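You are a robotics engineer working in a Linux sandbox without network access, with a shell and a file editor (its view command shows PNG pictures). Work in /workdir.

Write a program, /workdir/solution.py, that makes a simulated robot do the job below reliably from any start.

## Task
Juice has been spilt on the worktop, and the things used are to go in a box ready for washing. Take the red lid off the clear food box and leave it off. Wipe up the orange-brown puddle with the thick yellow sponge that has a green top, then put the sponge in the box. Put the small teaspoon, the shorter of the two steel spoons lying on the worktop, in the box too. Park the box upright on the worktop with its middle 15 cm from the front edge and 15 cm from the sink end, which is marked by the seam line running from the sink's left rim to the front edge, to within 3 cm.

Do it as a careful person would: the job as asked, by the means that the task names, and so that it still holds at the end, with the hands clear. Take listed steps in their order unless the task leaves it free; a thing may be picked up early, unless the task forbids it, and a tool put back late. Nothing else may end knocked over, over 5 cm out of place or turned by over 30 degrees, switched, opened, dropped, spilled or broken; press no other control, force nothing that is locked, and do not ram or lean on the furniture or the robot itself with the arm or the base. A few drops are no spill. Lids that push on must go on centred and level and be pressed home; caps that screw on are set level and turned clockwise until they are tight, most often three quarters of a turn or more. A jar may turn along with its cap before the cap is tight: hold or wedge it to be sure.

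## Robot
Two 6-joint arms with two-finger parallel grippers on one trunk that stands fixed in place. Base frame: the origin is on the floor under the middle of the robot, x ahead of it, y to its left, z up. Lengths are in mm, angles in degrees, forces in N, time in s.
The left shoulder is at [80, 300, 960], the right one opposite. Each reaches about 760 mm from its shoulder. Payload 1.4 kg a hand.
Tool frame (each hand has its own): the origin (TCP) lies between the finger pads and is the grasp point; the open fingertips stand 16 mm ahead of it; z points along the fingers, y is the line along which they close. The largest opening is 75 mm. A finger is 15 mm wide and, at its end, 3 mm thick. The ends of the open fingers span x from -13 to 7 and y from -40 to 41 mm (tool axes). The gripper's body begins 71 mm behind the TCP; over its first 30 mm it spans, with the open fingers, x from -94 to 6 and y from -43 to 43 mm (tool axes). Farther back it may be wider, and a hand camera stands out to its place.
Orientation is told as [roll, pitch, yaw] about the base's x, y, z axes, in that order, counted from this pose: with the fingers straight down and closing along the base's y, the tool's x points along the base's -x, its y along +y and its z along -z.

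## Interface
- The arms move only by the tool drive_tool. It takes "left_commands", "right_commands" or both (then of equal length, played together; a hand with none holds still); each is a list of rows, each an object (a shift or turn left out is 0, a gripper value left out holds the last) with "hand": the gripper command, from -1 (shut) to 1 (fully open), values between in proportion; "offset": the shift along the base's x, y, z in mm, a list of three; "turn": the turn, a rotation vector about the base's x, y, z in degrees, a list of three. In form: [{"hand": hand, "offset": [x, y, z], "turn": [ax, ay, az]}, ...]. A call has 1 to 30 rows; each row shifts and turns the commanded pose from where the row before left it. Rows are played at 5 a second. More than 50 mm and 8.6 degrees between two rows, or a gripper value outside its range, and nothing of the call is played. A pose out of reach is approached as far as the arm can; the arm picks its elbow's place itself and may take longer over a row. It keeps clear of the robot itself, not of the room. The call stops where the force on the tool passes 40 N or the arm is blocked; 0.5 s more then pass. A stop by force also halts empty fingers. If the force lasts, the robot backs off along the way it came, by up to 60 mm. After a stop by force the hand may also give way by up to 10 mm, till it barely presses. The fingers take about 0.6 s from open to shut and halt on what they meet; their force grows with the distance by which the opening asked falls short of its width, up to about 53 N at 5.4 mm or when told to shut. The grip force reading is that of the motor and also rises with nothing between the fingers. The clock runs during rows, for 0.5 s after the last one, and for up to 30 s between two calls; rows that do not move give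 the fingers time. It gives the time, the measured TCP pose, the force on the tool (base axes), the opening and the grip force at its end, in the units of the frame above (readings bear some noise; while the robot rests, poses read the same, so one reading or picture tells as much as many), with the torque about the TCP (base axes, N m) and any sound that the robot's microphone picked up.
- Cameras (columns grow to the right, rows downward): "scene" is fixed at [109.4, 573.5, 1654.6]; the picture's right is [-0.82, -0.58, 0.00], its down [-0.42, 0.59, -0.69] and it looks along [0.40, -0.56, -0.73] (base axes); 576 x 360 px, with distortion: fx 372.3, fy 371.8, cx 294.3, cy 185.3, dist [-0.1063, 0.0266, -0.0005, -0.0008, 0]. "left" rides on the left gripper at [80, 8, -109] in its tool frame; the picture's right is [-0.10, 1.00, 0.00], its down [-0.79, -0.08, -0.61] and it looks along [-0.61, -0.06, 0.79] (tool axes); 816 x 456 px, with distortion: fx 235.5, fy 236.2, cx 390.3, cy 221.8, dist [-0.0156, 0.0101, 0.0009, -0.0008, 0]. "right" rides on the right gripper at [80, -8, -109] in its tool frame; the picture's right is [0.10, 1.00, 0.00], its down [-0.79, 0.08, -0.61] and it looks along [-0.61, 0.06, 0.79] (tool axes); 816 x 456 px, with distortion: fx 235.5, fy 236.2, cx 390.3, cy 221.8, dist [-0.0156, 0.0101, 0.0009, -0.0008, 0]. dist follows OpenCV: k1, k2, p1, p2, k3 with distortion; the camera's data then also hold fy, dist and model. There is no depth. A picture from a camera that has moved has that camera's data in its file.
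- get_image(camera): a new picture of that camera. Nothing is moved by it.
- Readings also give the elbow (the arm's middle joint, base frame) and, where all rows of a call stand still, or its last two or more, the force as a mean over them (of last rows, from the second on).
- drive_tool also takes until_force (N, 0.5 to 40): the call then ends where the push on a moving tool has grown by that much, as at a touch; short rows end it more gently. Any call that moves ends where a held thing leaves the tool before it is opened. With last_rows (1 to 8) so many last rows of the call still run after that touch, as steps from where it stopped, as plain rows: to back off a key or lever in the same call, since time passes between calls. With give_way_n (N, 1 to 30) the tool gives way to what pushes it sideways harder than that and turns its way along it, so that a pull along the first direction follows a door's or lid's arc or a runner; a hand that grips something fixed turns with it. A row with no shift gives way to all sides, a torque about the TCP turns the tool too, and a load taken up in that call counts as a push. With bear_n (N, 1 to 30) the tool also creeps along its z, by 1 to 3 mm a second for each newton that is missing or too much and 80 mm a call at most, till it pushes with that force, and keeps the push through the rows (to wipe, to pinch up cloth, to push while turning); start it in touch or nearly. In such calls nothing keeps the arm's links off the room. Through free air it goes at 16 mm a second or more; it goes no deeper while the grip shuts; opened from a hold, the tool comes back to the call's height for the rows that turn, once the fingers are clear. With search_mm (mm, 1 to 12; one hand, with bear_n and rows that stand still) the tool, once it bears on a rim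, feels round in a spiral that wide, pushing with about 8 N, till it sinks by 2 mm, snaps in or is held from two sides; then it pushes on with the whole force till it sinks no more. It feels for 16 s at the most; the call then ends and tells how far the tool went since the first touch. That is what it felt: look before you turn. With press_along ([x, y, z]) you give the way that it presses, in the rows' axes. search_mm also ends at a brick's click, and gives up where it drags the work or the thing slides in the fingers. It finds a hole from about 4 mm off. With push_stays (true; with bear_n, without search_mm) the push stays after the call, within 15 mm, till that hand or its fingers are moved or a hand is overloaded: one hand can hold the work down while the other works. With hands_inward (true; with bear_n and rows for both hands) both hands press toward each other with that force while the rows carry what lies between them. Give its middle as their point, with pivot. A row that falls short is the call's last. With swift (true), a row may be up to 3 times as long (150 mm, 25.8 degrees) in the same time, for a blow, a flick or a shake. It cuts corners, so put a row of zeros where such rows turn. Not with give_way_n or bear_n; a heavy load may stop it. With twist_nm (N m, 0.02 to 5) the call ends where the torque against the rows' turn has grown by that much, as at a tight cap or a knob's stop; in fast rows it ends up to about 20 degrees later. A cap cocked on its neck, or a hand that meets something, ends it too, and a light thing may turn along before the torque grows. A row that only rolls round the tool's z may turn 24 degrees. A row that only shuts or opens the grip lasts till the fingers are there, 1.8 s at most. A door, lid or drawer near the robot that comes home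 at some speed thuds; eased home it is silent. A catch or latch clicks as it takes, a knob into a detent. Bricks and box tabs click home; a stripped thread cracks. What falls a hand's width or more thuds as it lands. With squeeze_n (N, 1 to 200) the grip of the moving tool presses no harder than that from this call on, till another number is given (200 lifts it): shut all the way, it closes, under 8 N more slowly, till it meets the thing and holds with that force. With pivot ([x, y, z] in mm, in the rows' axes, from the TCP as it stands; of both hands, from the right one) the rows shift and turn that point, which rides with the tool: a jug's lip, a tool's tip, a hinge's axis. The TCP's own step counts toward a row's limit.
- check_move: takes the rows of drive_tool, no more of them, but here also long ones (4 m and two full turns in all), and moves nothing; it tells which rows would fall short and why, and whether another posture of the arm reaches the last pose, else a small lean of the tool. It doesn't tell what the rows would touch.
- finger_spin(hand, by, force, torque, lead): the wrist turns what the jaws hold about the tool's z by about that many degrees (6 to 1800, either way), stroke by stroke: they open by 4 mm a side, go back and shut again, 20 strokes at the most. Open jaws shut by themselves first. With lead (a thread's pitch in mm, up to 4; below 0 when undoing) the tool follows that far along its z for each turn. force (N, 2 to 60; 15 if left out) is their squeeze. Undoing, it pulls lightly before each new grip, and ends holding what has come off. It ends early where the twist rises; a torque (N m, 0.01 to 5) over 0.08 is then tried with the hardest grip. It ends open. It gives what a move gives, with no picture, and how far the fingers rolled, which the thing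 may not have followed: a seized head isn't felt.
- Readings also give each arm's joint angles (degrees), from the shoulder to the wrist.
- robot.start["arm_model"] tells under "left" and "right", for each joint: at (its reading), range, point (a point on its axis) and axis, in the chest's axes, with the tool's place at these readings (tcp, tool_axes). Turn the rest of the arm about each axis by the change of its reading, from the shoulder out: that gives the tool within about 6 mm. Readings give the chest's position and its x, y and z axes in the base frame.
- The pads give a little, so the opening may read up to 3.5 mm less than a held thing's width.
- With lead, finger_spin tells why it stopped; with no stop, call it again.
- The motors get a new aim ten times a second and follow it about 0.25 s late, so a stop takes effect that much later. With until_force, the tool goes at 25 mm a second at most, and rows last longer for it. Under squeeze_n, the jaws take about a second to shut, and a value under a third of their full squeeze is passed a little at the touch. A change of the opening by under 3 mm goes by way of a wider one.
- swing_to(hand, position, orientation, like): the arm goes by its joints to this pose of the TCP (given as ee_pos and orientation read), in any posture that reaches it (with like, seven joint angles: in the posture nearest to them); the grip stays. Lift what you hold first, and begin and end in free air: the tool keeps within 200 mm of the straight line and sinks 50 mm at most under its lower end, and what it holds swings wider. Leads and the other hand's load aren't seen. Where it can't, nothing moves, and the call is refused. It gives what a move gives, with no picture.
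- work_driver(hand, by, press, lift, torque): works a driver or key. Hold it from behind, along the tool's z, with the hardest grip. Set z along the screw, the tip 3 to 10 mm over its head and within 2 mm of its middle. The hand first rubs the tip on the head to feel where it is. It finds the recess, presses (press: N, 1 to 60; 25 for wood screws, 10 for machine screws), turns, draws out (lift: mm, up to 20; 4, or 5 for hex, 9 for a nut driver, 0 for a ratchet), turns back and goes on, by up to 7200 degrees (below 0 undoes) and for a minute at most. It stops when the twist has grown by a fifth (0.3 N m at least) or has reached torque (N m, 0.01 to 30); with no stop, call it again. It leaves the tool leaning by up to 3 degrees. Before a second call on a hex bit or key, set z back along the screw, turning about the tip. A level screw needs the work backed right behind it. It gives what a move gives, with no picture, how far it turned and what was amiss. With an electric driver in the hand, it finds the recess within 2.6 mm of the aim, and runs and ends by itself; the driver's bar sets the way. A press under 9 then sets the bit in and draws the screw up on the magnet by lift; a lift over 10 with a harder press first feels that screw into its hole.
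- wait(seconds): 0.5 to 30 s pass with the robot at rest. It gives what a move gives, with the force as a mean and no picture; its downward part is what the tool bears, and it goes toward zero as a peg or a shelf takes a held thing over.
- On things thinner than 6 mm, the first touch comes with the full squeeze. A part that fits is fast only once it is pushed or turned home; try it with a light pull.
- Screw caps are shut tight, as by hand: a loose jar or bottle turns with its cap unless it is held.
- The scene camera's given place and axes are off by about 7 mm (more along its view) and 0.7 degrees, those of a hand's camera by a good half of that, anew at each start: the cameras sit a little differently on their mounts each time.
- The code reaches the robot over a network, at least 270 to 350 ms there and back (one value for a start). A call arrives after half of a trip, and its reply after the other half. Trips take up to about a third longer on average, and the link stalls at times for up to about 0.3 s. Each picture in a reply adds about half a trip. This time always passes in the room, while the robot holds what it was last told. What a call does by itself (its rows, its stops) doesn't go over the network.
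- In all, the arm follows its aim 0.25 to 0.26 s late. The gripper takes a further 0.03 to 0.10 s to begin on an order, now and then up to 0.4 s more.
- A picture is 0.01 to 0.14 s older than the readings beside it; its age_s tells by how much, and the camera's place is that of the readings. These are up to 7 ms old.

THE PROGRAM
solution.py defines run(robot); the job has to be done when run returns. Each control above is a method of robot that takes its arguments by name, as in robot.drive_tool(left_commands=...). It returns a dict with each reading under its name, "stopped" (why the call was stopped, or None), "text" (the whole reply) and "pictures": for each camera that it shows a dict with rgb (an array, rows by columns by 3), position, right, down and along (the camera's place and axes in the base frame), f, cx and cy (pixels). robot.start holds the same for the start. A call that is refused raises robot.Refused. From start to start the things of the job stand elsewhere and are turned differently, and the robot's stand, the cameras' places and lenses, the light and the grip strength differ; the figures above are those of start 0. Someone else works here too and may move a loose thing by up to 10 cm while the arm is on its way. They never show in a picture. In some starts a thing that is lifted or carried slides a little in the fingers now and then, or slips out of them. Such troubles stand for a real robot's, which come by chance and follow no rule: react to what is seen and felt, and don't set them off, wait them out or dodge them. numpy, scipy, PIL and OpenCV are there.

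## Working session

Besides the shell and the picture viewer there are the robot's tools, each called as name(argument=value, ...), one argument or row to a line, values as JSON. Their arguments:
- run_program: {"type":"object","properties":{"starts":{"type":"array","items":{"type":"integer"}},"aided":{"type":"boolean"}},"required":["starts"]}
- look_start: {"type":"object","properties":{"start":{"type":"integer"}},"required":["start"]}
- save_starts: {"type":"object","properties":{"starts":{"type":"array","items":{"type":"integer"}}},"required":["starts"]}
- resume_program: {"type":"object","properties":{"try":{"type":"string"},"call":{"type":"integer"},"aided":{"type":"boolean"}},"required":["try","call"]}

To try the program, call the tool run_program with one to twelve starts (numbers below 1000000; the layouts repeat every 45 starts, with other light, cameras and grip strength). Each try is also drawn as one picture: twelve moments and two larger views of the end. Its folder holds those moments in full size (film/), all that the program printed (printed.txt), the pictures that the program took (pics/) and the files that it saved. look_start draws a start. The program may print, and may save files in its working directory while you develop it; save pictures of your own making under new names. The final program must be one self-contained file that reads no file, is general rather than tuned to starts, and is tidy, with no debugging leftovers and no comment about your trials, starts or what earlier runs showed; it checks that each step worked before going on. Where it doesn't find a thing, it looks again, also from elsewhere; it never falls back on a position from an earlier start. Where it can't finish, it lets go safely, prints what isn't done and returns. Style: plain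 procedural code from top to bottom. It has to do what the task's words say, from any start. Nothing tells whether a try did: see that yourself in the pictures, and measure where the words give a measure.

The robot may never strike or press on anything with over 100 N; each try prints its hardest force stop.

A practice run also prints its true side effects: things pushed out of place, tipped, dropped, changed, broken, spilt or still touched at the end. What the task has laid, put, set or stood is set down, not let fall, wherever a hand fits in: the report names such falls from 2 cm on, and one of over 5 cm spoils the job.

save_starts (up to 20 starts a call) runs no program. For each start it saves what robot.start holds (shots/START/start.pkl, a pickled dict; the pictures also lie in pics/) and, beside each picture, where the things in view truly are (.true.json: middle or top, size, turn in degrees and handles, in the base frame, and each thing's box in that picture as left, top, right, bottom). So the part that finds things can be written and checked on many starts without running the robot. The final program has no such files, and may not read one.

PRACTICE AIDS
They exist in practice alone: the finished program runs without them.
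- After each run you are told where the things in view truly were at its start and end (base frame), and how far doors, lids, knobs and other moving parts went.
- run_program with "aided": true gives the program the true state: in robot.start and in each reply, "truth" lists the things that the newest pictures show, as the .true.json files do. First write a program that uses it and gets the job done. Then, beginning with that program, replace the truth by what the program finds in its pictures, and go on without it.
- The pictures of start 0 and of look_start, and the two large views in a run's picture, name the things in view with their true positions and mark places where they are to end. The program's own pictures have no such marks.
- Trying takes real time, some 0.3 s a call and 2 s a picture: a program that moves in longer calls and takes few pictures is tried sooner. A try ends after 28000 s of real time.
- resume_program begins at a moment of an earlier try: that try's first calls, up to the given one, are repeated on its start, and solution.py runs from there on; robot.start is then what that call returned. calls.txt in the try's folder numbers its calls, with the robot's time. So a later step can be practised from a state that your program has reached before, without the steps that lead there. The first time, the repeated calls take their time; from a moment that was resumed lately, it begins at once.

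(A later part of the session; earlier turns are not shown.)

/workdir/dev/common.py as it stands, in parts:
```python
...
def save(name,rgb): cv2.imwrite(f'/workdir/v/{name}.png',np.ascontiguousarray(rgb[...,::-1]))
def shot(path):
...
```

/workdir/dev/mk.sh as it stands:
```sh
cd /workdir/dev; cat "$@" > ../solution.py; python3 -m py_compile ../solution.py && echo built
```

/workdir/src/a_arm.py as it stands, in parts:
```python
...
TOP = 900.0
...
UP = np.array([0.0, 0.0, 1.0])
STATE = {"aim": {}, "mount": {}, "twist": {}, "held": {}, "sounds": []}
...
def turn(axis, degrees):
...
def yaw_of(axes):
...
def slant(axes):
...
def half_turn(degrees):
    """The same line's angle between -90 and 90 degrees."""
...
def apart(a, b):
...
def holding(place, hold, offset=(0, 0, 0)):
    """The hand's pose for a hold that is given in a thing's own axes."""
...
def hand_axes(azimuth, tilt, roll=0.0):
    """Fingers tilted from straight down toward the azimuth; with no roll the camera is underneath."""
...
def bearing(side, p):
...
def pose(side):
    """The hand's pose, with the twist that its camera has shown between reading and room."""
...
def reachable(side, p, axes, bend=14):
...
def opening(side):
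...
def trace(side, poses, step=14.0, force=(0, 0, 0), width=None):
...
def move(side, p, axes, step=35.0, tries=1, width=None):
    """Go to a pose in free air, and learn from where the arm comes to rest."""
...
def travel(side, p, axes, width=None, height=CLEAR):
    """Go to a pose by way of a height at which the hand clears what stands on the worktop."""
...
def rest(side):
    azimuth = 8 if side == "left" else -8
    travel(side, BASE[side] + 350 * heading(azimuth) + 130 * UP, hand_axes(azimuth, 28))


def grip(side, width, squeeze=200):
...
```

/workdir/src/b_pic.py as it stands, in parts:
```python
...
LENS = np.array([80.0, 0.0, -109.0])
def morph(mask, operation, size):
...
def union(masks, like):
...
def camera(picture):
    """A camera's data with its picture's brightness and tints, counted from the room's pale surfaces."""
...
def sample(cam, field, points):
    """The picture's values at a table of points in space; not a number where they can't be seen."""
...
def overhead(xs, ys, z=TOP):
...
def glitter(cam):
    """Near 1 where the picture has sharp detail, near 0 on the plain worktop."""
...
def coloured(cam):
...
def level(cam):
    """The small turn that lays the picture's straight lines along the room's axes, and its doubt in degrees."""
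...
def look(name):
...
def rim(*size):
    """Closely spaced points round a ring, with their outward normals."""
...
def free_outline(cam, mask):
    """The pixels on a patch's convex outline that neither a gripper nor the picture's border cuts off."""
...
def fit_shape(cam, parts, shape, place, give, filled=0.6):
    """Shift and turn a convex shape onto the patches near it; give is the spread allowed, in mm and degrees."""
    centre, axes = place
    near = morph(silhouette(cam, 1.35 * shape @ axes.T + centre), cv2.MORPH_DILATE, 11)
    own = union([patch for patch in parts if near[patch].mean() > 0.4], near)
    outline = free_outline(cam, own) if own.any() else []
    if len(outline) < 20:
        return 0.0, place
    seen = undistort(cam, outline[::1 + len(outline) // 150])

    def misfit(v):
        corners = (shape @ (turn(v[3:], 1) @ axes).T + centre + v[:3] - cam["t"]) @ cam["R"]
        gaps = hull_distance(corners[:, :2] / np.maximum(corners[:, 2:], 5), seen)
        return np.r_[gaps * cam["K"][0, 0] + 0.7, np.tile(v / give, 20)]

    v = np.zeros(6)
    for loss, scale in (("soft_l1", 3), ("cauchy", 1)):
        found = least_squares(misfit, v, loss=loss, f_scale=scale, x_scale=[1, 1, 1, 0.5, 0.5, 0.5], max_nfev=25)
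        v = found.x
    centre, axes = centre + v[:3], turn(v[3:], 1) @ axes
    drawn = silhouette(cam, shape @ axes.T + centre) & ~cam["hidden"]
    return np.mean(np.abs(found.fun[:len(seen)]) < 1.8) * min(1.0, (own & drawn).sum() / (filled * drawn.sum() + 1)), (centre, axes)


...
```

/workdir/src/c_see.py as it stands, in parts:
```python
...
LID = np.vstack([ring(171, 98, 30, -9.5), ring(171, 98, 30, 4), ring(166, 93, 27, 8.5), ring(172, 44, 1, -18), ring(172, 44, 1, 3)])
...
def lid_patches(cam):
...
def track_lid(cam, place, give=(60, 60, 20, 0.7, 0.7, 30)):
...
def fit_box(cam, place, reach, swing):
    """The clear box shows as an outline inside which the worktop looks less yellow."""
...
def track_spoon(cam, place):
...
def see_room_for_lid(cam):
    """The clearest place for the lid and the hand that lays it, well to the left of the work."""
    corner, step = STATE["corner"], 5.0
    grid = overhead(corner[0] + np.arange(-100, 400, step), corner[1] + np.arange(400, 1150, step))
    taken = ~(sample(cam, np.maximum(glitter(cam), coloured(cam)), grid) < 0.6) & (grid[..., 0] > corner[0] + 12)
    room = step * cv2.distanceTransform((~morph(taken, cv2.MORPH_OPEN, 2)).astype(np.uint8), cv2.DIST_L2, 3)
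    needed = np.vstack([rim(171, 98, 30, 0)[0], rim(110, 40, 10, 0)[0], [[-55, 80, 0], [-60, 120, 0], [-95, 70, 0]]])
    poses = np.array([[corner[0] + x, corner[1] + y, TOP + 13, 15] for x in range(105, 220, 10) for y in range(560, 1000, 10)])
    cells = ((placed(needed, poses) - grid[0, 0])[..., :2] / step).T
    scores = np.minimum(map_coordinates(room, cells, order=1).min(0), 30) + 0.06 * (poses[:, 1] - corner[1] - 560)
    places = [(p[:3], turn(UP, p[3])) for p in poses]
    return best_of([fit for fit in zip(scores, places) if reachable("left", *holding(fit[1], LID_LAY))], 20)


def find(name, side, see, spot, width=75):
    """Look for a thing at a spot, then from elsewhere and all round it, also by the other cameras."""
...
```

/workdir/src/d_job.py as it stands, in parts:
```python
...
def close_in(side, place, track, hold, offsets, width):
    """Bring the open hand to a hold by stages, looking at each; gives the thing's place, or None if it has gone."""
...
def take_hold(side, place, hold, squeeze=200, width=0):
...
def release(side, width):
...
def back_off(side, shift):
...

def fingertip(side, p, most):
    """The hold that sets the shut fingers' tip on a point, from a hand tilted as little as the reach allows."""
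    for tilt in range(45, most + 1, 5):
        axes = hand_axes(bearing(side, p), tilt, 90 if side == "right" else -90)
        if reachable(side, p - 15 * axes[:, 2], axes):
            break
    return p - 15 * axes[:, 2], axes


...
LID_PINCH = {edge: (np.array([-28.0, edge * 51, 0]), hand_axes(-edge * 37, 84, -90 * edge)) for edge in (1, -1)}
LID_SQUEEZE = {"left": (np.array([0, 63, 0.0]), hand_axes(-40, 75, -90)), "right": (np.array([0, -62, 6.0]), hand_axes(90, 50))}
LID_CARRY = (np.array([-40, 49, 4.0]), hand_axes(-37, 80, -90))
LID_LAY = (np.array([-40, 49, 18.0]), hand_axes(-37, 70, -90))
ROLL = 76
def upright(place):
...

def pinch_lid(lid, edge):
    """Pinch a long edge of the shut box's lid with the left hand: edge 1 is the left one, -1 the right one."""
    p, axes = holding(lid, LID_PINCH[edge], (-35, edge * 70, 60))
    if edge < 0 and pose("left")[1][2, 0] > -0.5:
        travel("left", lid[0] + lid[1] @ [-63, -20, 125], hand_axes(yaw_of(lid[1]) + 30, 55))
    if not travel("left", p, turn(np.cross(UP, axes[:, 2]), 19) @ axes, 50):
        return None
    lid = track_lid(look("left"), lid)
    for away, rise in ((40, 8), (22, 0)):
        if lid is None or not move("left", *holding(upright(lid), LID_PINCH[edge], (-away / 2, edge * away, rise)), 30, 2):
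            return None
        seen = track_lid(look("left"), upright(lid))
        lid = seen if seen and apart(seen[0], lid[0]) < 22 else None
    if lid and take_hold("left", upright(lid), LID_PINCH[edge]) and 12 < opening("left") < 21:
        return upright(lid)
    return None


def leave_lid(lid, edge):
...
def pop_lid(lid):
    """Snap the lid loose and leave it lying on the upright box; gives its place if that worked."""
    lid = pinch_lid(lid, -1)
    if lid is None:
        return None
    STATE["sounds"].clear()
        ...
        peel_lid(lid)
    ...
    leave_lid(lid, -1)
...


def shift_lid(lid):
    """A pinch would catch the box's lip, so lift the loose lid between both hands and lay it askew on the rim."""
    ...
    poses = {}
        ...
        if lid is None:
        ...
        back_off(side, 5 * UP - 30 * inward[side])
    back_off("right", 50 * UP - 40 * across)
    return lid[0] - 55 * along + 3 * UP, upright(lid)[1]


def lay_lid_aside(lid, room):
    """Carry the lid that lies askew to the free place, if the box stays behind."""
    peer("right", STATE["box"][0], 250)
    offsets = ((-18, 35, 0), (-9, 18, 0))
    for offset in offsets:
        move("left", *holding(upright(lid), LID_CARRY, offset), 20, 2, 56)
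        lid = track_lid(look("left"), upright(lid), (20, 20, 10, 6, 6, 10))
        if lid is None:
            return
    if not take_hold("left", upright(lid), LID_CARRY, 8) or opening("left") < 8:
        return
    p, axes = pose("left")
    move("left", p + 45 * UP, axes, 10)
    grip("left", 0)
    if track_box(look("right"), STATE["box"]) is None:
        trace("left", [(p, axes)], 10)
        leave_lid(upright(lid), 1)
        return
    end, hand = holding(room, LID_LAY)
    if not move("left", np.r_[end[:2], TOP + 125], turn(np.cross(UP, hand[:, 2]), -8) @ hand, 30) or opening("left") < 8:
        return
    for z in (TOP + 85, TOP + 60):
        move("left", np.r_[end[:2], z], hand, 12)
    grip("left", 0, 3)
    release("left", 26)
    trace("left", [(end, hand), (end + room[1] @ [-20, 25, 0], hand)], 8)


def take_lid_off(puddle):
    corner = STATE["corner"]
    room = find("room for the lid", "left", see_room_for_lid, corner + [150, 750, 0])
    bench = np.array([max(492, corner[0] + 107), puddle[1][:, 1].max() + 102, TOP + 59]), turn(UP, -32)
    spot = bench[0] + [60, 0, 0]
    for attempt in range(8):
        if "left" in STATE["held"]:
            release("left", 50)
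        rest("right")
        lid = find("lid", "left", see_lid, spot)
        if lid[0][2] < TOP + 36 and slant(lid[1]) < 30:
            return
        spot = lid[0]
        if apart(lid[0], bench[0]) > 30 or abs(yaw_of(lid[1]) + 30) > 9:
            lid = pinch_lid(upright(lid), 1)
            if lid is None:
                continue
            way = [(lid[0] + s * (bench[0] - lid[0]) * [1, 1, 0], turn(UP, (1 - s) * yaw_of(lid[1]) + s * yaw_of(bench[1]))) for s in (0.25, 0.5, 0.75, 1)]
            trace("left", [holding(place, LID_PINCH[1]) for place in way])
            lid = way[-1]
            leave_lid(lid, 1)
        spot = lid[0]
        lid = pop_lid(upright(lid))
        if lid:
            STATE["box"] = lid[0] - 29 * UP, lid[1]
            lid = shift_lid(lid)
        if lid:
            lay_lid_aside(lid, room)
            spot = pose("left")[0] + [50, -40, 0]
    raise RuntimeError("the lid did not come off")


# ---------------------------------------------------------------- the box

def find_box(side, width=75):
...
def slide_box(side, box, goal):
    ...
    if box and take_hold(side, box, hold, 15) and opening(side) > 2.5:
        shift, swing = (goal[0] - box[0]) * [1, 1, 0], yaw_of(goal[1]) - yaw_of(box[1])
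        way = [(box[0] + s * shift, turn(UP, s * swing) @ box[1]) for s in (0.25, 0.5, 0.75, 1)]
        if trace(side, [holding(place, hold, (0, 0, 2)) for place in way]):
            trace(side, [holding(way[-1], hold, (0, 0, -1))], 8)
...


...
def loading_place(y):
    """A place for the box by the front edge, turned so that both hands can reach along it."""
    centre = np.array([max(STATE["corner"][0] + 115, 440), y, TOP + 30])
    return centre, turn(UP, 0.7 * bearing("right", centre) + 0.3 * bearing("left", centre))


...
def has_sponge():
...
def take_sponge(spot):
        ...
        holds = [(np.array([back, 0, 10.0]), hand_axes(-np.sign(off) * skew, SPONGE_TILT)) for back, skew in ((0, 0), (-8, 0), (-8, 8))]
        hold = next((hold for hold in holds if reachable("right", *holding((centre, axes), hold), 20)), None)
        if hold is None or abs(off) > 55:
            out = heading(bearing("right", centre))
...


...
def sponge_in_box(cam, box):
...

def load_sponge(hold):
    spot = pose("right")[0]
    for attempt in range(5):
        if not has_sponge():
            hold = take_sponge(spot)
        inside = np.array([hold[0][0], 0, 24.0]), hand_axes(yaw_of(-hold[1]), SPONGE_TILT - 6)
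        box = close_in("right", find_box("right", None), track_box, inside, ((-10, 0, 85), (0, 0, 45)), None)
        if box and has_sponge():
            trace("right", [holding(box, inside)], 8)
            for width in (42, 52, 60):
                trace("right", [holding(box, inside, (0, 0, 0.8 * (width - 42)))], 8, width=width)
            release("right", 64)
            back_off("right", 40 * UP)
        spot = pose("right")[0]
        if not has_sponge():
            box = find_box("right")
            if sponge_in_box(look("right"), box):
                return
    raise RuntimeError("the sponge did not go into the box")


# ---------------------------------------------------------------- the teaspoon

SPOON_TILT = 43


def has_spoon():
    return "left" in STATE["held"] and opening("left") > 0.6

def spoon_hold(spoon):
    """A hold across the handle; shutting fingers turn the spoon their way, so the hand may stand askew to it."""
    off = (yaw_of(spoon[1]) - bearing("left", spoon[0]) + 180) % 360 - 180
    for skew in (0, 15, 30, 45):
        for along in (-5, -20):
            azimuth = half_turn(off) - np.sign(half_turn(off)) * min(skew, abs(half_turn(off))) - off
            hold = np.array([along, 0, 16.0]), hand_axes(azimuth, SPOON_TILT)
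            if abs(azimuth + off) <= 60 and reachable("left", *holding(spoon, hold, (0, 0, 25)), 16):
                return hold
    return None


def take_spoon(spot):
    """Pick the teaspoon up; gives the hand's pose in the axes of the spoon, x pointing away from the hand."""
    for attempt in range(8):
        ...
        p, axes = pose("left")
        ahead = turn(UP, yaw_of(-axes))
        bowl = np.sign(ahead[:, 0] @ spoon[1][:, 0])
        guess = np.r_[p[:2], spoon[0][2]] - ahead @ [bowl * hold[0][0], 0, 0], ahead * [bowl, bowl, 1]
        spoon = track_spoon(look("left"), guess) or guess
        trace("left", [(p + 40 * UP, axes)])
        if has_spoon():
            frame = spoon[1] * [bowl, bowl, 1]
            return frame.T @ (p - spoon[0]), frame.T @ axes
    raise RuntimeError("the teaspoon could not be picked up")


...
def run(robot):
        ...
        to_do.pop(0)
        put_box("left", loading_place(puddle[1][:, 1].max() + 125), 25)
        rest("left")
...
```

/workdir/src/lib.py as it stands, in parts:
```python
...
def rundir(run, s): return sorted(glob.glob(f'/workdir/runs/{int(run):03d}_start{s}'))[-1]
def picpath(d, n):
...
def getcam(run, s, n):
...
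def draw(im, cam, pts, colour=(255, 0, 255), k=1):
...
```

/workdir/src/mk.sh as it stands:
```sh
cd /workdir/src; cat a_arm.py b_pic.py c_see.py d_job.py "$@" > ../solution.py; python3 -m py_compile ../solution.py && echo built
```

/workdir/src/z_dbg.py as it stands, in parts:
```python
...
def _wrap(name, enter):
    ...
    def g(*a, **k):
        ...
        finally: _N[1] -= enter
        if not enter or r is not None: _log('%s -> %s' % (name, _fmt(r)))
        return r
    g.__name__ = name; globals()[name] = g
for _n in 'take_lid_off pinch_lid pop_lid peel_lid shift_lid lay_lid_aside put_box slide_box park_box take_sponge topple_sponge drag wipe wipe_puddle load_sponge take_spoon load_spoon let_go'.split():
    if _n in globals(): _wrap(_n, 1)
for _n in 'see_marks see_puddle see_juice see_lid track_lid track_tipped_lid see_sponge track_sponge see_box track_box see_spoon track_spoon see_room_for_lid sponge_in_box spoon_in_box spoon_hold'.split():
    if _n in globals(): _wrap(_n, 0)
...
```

View /workdir/v/a.png

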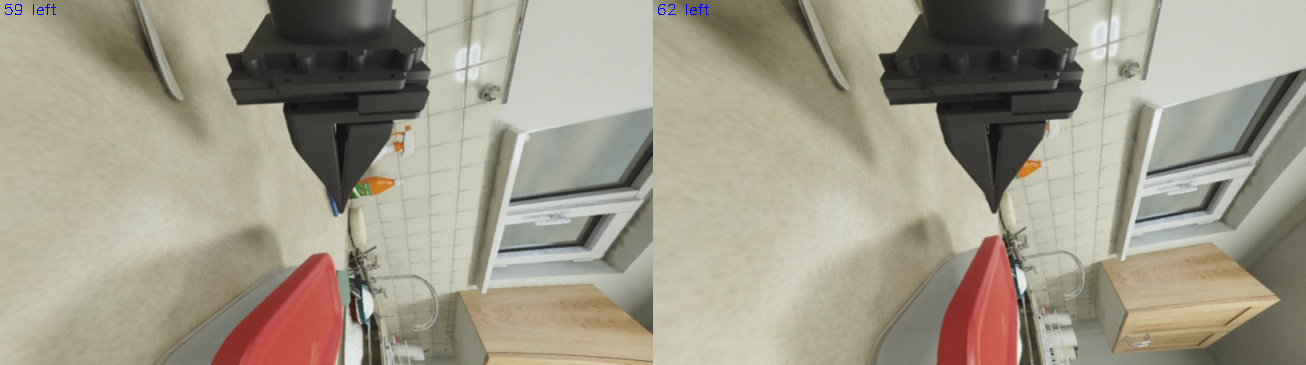

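```bash
cd /workdir/src; cat > t5.py <<'E'
exec(open('lib.py').read())
f=lambda v: None if v is None else (v[0].round(),round(yaw_of(v[1])),round(slant(v[1])))
ims=[]
for n in (59,62):
    cam=getcam(50,0,n); raw=camera(shot(picpath(rundir(50,0),n))); tw,d=level(raw); print(Rotation.from_matrix(tw).as_rotvec(degrees=True),d)
    for give in ((60,60,20,.7,.7,30),(30,30,8,.7,.7,15)):
        s,p=fit_shape(cam,lid_patches(cam),LID,(np.array([506,37,967.]),turn(UP,-29)),give); print(s,f(p))
    im=cam['rgb'].copy(); m=union(lid_patches(cam),cam['hidden']); o=free_outline(cam,lid_patches(cam)[0]); im[o[:,1],o[:,0]]=(0,255,0); im[cam['hidden']]//=2
    draw(im,cam,LID@p[1].T+p[0],(0,0,255)); ims.append(im[:260,200:520])
    print([x.sum() for x in lid_patches(cam)])
save('a',cv2.resize(np.hstack(ims),None,fx=2,fy=2))
E
python3 t5.py
```

```text
[0.7 3.7 0.6] 0.22084411324612058
0.8303571428571429 (array([498.,  64., 988.]), -34, 0)
0.8303571428571429 (array([498.,  63., 988.]), -34, 0)
[np.int64(14430), np.int64(114)]
[0.8 3.6 0.9] 0.1886605131134571
0.9553571428571429 (array([509.,  36., 966.]), -34, 0)
0.9553571428571429 (array([509.,  36., 966.]), -34, 0)
[np.int64(11957)]
```

View /workdir/v/a.png

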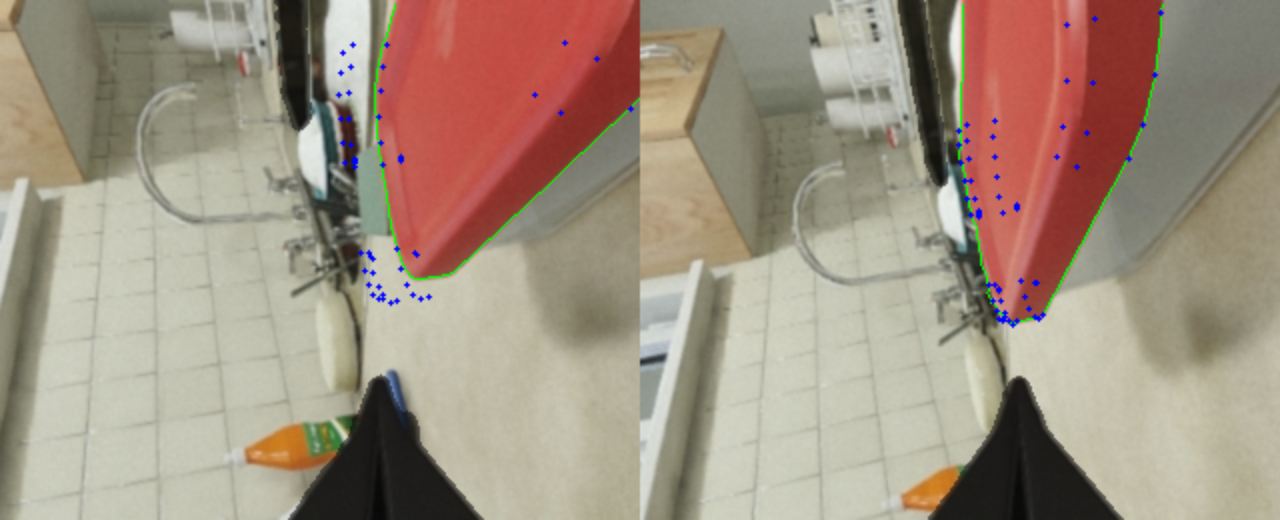

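```bash
cd /workdir/src; sh lg.sh 50 4 128 240; python3 sh.py 50 1 187,192,198,201 2 0.8
```

```text
129 208 grip right 75 -> 74.5 f0.0 at [592,-54,976]
132 213 look right [480,-119,1064] spong[585,-62,916] | sponge=([581,-65,922] y66) s.95
135 218 look right [563,-107,1004] | sponge=([588,-67,925] y66) s.86
138 221 look right [583,-78,962] | sponge=([588,-65,922] y67) s.74
141 226 grip right 28 -> 29.5 f9.4 at [589,-64,938]
142 227 take_sponge -> ([0,0,10] y180 s42)
145 231 look right [466,-76,1033] spong[464,-77,1013] | juice=[arr(1509,3)]
145 231 > wipe(arr(1509,3))
159 254 look right [490,-74,1035] spong[488,-74,1015] | juice=[]
159 254 wipe_puddle -> ([0,0,10] y180 s42)
159 254 > load_sponge(([0,0,10] y180 s42))
161 256 look right [371,46,1064] spong[368,45,1042] | box=None s.12
163 260 look right [241,42,1126] spong[244,41,1106] | box=None s.14
165 264 look right [384,-87,1130] spong[381,-86,1110] | box=None s.12
167 267 look right [297,66,1053] spong[294,63,1031] | box=([461,132,938] y24) s.30
169 271 look right [424,99,992] food [461,124,930] y18 spong[421,98,972] | box=([464,128,933] y20) s.24
172 274 look right [442,102,953] food [453,105,930] y19 spong[442,100,931] | box=([452,105,935] y19) s.32
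175 277 look right [385,45,1076] food [426,66,930] y18 spong[383,45,1054] | box=([427,65,938] y19) s.51
177 280 look right [422,62,1048] spong[424,61,1028] | box=([431,70,936] y18) s.30
179 282 look right [431,69,1005] spong[431,69,983] | box=([424,68,935] y18) s.27
184 291 grip right 64 -> 64.3 f0.0 at [425,69,976]
188 295 look right [372,8,1054] spong[422,65,920] | box=([427,67,935] y18) s.53
189 295 look right [372,8,1054]
189 295 sponge_in_box -> True
190 300 > load_spoon()
190 300 > take_spoon([633,268,900])
191 301 grip left 75 -> 74.8 f0.1 at [405,350,1091]
193 302 look left [518,275,1065] | spoon=([545,254,904] y79) s.69
193 302 spoon_hold -> ([-5,0,16] y150 s43)
196 307 look left [523,222,986] | spoon=([539,244,909] y78) s.58
199 310 look left [533,235,949] | spoon=([538,246,907] y77) s.52
203 318 grip left 0 -> 2.1 f18.6 at [536,241,916]
204 318 look left [536,241,916] teasp[544,256,911] y57 t93 | spoon=([531,255,903] y63) s.42
205 321 take_spoon -> ([-11,-10,13] y163 s43)
208 325 look left [403,83,1033] teasp[418,77,1019] y-24 t97 | box=([422,66,934] y19) s.45
210 329 look left [410,51,1048] teasp[425,54,1035] y13 t91 | box=([427,66,936] y19) s.41
213 332 look left [419,52,1012] teasp[433,55,998] y13 t91 | box=([427,68,936] y20) s.39
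215 337 grip left 16 -> 16.1 f0.0 at [423,57,963]
216 339 > park_box()
219 344 look right [367,10,1055] food [443,67,930] y18 spong[439,66,920] teasp[439,71,942] y23 t18 | box=([444,69,935] y17) s.51
219 344 > slide_box(right,([444,69,935] y17 s0),([493,-72,930] y10 s0))
221 347 look right [424,17,1044] | box=([441,66,937] y18) s.53
224 350 look right [447,26,999] | box=([441,66,937] y19) s.51
226 356 grip right 0 -> 7.3 f22.4 at [456,28,964]
229 362 grip right 30 -> 30.1 f0.1 at [499,-111,962]
233 365 look right [447,-93,1042] food [494,-68,930] y10 spong[491,-69,920] teasp[491,-63,942] y14 t17 | box=([492,-69,937] y8) s.54
235 368 look right [361,-181,1113] | marks=[344,-222,900] | box=([492,-71,937] y10) s.50
235 368 > let_go()
4
```

View /workdir/v/a.png

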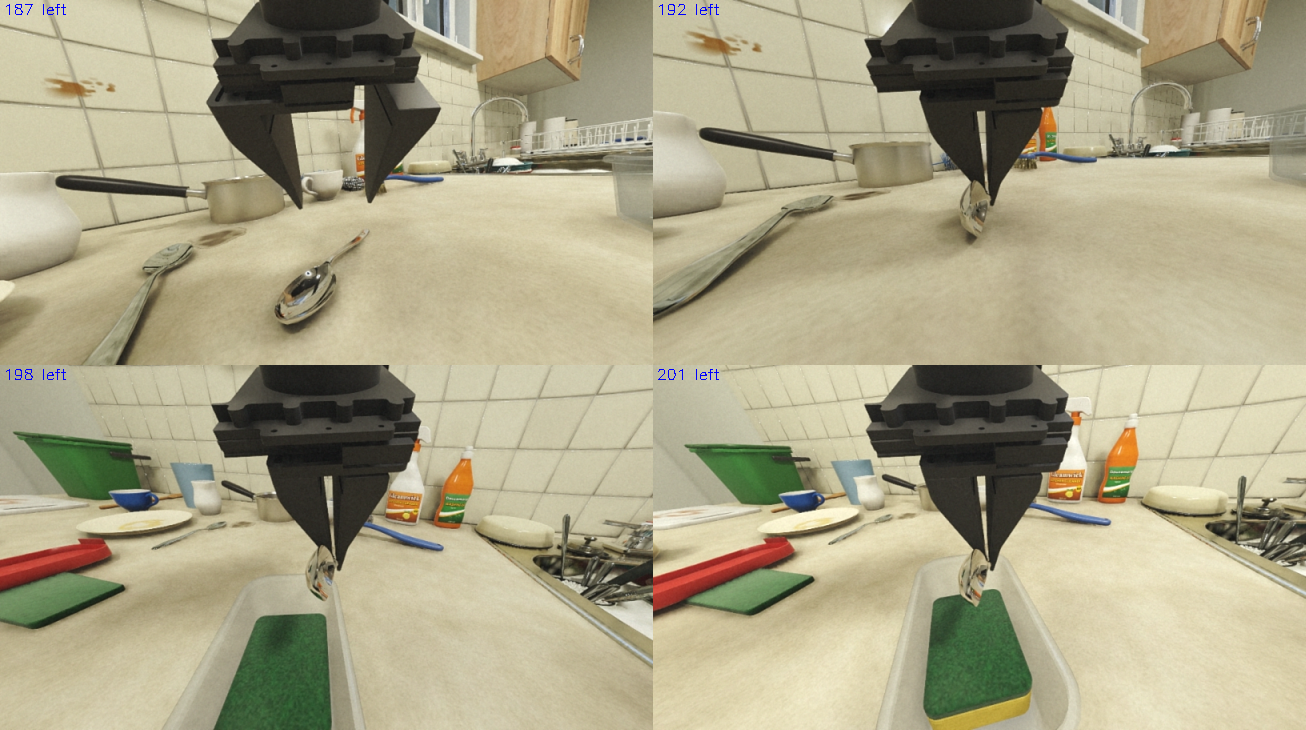

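```bash
cd /workdir/src; cat > ed.py <<'E'
import re
def sub(f,a,b):
    s=open(f).read(); assert s.count(a)==1,(f,a,s.count(a)); open(f,'w').write(s.replace(a,b))
def fn(f,name,text):
    """replace a top-level function"""
    s=open(f).read(); m=re.search(r'^def %s\(.*?(?=^\n\n\S|\Z)'%name,s,re.M|re.S); assert m,name
    t=text.strip('\n')+'\n' if text.strip() else ''
    open(f,'w').write(s[:m.start()]+t+s[m.end()+(0 if t else 2):])
E
python3 - <<'E'
from ed import *
sub('b_pic.py','''    own = union([patch for patch in parts if near[patch].mean() > 0.4], near)
''','''    parts = [patch for patch in parts if near[patch].mean() > 0.4]
    own = union([patch for patch in parts if patch.sum() > 0.05 * parts[0].sum()], near)
''')
sub('a_arm.py','azimuth = 8 if side == "left" else -8','azimuth = 18 if side == "left" else -12')
sub('c_see.py','''    needed = np.vstack([rim(171, 98, 30, 0)[0], rim(110, 40, 10, 0)[0], [[-55, 80, 0], [-60, 120, 0], [-95, 70, 0]]])
    poses = np.array([[corner[0] + x, corner[1] + y, TOP + 13, 15] for x in range(105, 220, 10) for y in range(560, 1000, 10)])
''','''    needed = np.vstack([rim(171, 98, 30, 0)[0], rim(110, 40, 10, 0)[0], [[-75, -70, 0], [-130, -20, 0]]])
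    poses = np.array([[corner[0] + x, corner[1] + y, TOP + 13, 0] for x in range(115, 220, 10) for y in range(700, 1000, 5)])
''')
sub('c_see.py','''.min(0), 30) + 0.06 * (poses[:, 1] - corner[1] - 560)''','''.min(0), 40)''')
sub('c_see.py','''reachable("left", *holding(fit[1], LID_LAY))], 20)''','''reachable("left", *holding(fit[1], LID_LAY, (-40, -25, 0)))], 12)''')
sub('d_job.py','''LID_CARRY = (np.array([-40, 49, 4.0]), hand_axes(-37, 80, -90))
LID_LAY = (np.array([-40, 49, 18.0]), hand_axes(-37, 70, -90))''','''LID_CARRY = (np.array([-40, -49, 2.0]), hand_axes(37, 80, 90))
LID_LAY = (np.array([-40, -49, 18.0]), hand_axes(37, 70, 90))''')
fn('d_job.py','pinch_lid','''
def roll_wrist(lid):
    """Bring the left hand over the lid with its camera underneath, halfway between the two sideways holds."""
    travel("left", lid[0] + lid[1] @ [-63, -20, 125], hand_axes(yaw_of(lid[1]) + 30, 55))


def pinch_lid(lid, hold, squeeze=200, sway=0.7):
    """Pinch a long edge of the lid with the left hand; gives the lid's place if that worked."""
    edge, give = np.sign(hold[0][1]), (60, 60, 20, sway, sway, 30)
    p, axes = holding(upright(lid), hold, (-35, edge * 70, 60))
    if pose("left")[1][2, 1] * axes[2, 1] < -0.5:
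        roll_wrist(upright(lid))
    if not travel("left", p, turn(np.cross(UP, axes[:, 2]), 19) @ axes, 54):
        return None
    lid = track_lid(look("left"), lid, give)
    for away, rise in ((40, 8), (22, 0)):
        if lid is None or not move("left", *holding(upright(lid), hold, (-away / 2, edge * away, rise)), 30, 2):
            return None
        seen = track_lid(look("left"), lid, give)
        lid = seen if seen and apart(seen[0], lid[0]) < 22 else None
    if lid and take_hold("left", upright(lid), hold, squeeze) and 12 < opening("left") < 24:
        return upright(lid)
    return None
''')
sub('d_job.py','lid = pinch_lid(lid, -1)','lid = pinch_lid(lid, LID_PINCH[-1])')
sub('d_job.py','''    travel("left", lid[0] + lid[1] @ [-63, -20, 125], hand_axes(yaw_of(lid[1]) + 30, 55))
    poses = {}''','''    roll_wrist(lid)
    poses = {}''')
sub('d_job.py','''    back_off("right", 50 * UP - 40 * across)
    return lid[0] - 55 * along + 3 * UP, upright(lid)[1]''','''    back_off("right", 50 * UP - 40 * across)
    return lid[0] - 55 * along + 3 * UP, upright(lid)[1]''')
fn('d_job.py','lay_lid_aside','''
def lay_lid_aside(lid, room):
    """Carry the lid that lies askew to the free place; gives False if the box turns out to hang on it."""
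    lid = pinch_lid(lid, LID_CARRY, 8, 6)
    if lid is None:
        return True
    p, axes = pose("left")
    move("left", p + 45 * UP, axes, 10)
    grip("left", 0)
    cam = look("left")
    if fit_box(cam, (lid[0] + 16 * UP, lid[1]), 8, 6)[0] > 0.05 + fit_box(cam, STATE["box"], 24, 12)[0]:
        trace("left", [(p, axes)], 10)
        leave_lid(lid, -1)
        return False
    end, hand = holding(room, LID_LAY)
    way = [(p + [15, 150, 45], axes), (np.r_[end[:2], TOP + 105], turn(np.cross(UP, hand[:, 2]), -8) @ hand)]
    if trace("left", way, 30) and opening("left") > 8:
        for z in (TOP + 85, TOP + 60):
            move("left", np.r_[end[:2], z], hand, 12)
        grip("left", 0, 3)
        release("left", 26)
        trace("left", [(end, hand), holding(room, LID_LAY, (-30, -25, 0))], 8)
    return True


def slide_shut_box(lid, goal):
    lid = pinch_lid(lid, LID_PINCH[1])
    if lid:
        trace("left", [holding(place, LID_PINCH[1]) for place in way_between(lid, goal)])
        leave_lid(goal, 1)
        return np.r_[goal[0][:2], lid[0][2]], goal[1]
    return None
''')
fn('d_job.py','take_lid_off','''
def take_lid_off(puddle):
    corner = STATE["corner"]
    room = find("room for the lid", "left", see_room_for_lid, corner + [150, 770, 0])
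    bench = np.array([max(492, corner[0] + 107), puddle[1][:, 1].max() + 102, TOP + 59]), turn(UP, -32)
    spot, loose = bench[0] + [60, 0, 0], False
    for attempt in range(9):
        if "left" in STATE["held"]:
            release("left", 50)
        rest("right")
        lid = find("lid", "left", see_lid, spot)
        spot = lid[0]
        if lid[0][2] < TOP + 36 and slant(lid[1]) < 30:
            STATE["lid"] = lid
            return
        if loose and apart(lid[0], STATE["box"][0]) > 32:
            loose = lay_lid_aside(lid, room)
            spot = pose("left")[0] + [60, 60, 0]
            continue
        if not loose and (apart(lid[0], bench[0]) > 30 or abs(yaw_of(lid[1]) + 31) > 8):
            lid, spot = slide_shut_box(upright(lid), bench), bench[0]
        if lid and not loose:
            lid = pop_lid(upright(lid))
            loose = lid is not None
        if lid:
            STATE["box"] = lid[0] - 29 * UP, upright(lid)[1]
            lid = shift_lid(upright(lid))
        if lid:
            rest("right")
            loose = lay_lid_aside(lid, room)
            spot = pose("left")[0] + [60, 60, 0]
    raise RuntimeError("the lid did not come off")
''')
sub('d_job.py','''def fingertip(side''','''def way_between(start, goal):
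    """Places on the way from one upright place to another, all at the first one's height."""
    shift, swing = (goal[0] - start[0]) * [1, 1, 0], yaw_of(goal[1]) - yaw_of(start[1])
    return [(start[0] + share * shift, turn(UP, share * swing) @ start[1]) for share in (0.25, 0.5, 0.75, 1)]


def lens_clear(p, axes):
    """Whether the camera under a hand at this pose keeps off the box and the lid."""
    lens = p + axes @ LENS
    for (centre, own), top in ((STATE["box"], TOP + 60), (STATE["lid"], TOP + 25)):
        gap = np.maximum(np.abs((lens - centre) @ own)[:2] - [84, 47], 0)
        if np.hypot(*gap) < 30 and lens[2] - 30 < top:
            return False
    return True


def fingertip(side''')
sub('d_job.py','''        shift, swing = (goal[0] - box[0]) * [1, 1, 0], yaw_of(goal[1]) - yaw_of(box[1])
        way = [(box[0] + s * shift, turn(UP, s * swing) @ box[1]) for s in (0.25, 0.5, 0.75, 1)]
''','''        way = way_between(box, goal)
''')
sub('d_job.py','max(STATE["corner"][0] + 115, 440)','max(STATE["corner"][0] + 100, 435)')
sub('d_job.py','loading_place(puddle[1][:, 1].max() + 125), 25','loading_place(puddle[1][:, 1].max() + 110), 20')
sub('d_job.py','''        hold = next((hold for hold in holds if reachable("right", *holding((centre, axes), hold), 20)), None)
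        if hold is None or abs(off) > 55:''','''        hold = next((hold for hold in holds if reachable("right", *holding((centre, axes), hold), 20)), None)
        if hold is None or abs(off) > 55 or not lens_clear(*holding((centre, axes), hold)):''')
fn('d_job.py','load_sponge','''
def load_sponge(hold):
    spot = pose("right")[0]
    for attempt in range(5):
        if not has_sponge():
            hold = take_sponge(spot)
        if attempt:
            rest("right")
            find_box("left")
            rest("left")
        inside = np.array([hold[0][0], 0, 22.0]), hold[1]
        box = close_in("right", STATE["box"], track_box, inside, ((0, 0, 68), (0, 0, 45)), None)
        if box and has_sponge():
            trace("right", [holding(box, inside)], 8)
            for width in (42, 52, 60):
                trace("right", [holding(box, inside, (0, 0, 0.8 * (width - 42)))], 8, width=width)
            release("right", 64)
            back_off("right", 40 * UP)
        spot = pose("right")[0]
        if not has_sponge():
            box = find_box("right")
            if sponge_in_box(look("right"), box):
                return
    raise RuntimeError("the sponge did not go into the box")
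''')
fn('d_job.py','spoon_hold','''
def spoon_hold(spoon):
    """A hold across the handle; shutting fingers turn the spoon their way, so the hand may stand askew to it."""
    off = half_turn(yaw_of(spoon[1]) - bearing("left", spoon[0]))
    for skew in sorted(range(-45, 46, 5), key=abs):
        azimuth = bearing("left", spoon[0]) + off + skew - yaw_of(spoon[1])
        for tilt in (33, 38, 43):
            hold = np.array([-5, 0, 16.0]), hand_axes(azimuth, tilt)
            if abs(off + skew) <= 60 and reachable("left", *holding(spoon, hold, (0, 0, 25))) and lens_clear(*holding(spoon, hold)):
                return hold
    return None
''')
sub('d_job.py','SPOON_TILT = 43\n\n\n','')
sub('d_job.py','''        ahead = turn(UP, yaw_of(-axes))
        bowl = np.sign(ahead[:, 0] @ spoon[1][:, 0])
        guess = np.r_[p[:2], spoon[0][2]] - ahead @ [bowl * hold[0][0], 0, 0], ahead * [bowl, bowl, 1]
        spoon = track_spoon(look("left"), guess) or guess
        trace("left", [(p + 40 * UP, axes)])
        if has_spoon():
            frame = spoon[1] * [bowl, bowl, 1]
            return frame.T @ (p - spoon[0]), frame.T @ axes
''','''        trace("left", [(p + 40 * UP, axes)])
        if has_spoon():
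            return hold[0][0] * np.sign(hold[1][0, 2]), slant(axes)
''')
sub('d_job.py','''"""Pick the teaspoon up; gives the hand's pose in the axes of the spoon, x pointing away from the hand."""''','''"""Pick the teaspoon up; gives how far beyond its middle it is held, and the hand's tilt when it lies level."""''')
fn('d_job.py','load_spoon','''
def dipped(grasp, angle, x, z):
    """The hold that has the teaspoon's near end at x and z in the box, and its far end raised."""
    return np.array([x, 0, z]) + turn([0, 1, 0], -angle) @ [70 + grasp[0], 0, 4], hand_axes(0, grasp[1] + angle)


def load_spoon():
    spot = STATE["corner"] + [290, 490, 0]
    for attempt in range(4):
        grasp = take_spoon(spot)
        box = close_in("left", find_box("left", None), track_box, dipped(grasp, 18, -58, 13), ((0, 0, 55), (0, 0, 30)), None)
        if box and has_spoon():
            trace("left", [holding(box, dipped(grasp, *stage)) for stage in ((18, -58, 13), (18, -73, 12), (5, -72, 12))], 6)
            look("left")
            release("left", 16)
            back_off("left", 60 * UP)
            find_box("left")
            return
    raise RuntimeError("the teaspoon did not go into the box")
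''')
sub('z_dbg.py','pop_lid peel_lid','pop_lid slide_shut_box peel_lid')
sub('z_dbg.py','see_box track_box','see_box track_box fit_box')
sub('z_dbg.py',"        if not enter or r is not None: _log","        if name == 'fit_box' and k == {} and a[2] not in (8,) and not STATE.get('dbgfit'): return r\n        if name == 'fit_box': STATE['dbgfit'] = a[2] == 8\n        if not enter or r is not None: _log")
E
sh mk.sh z_dbg.py; cat > t2.py <<'E'
exec(open('lib.py').read())
for s in (0,1,2,4):
    cam=getcam(50,s,8); r=see_room_for_lid(cam); print(r and r[0]-cam['truth']['food box']['centre'])
E
python3 t2.py
```

```text
built
[-55. 501. -17.]
None
[-93. 507. -17.]
None
```

```bash
cd /workdir/src; cat > t2.py <<'E'
exec(open('lib.py').read())
ims=[]
for s in (0,1,2,4):
    cam=getcam(50,s,8); r=see_room_for_lid(cam); print(r and r[0]-cam['truth']['food box']['centre'])
    corner, step = STATE["corner"], 5.0
    grid = overhead(corner[0] + np.arange(-100, 400, step), corner[1] + np.arange(400, 1150, step))
    taken = ~(sample(cam, np.maximum(glitter(cam), coloured(cam)), grid) < 0.6) & (grid[..., 0] > corner[0] + 12)
    ims.append(cv2.resize(morph(taken,cv2.MORPH_OPEN,2).astype(np.uint8)[::-1,::-1]*200+30,None,fx=3,fy=3,interpolation=0))
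save('a',np.dstack([np.vstack([np.hstack(ims[:2]),np.hstack(ims[2:])])]*3))
E
python3 t2.py
```

```text
[-55. 501. -17.]
None
[-93. 507. -17.]
None
```

View /workdir/v/a.png

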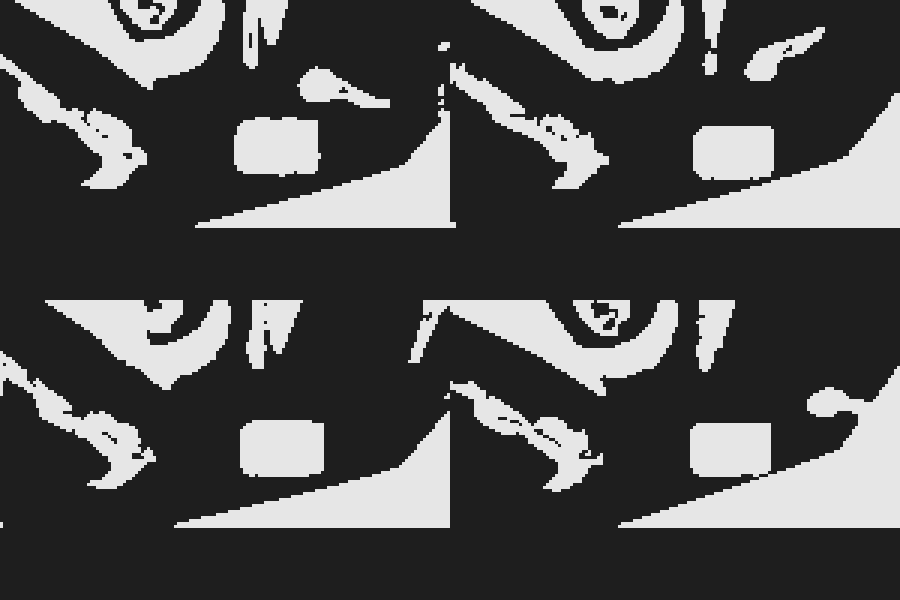

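```bash
cd /workdir/src; python3 - <<'E'
from ed import *
sub('c_see.py','[[-75, -70, 0], [-130, -20, 0]]','[[-70, -65, 0]]')
sub('c_see.py','.min(0), 40)','.min(0), 22) - 0.01 * (poses[:, 1] - corner[1] - 700)')
sub('d_job.py','corner + [150, 770, 0]','corner + [105, 770, 0]')
E
python3 t2.py; sh mk.sh z_dbg.py
```

```text
[-95. 506. -17.]
[-72. 489. -17.]
[-83. 497. -17.]
[-72. 498. -17.]
built
```

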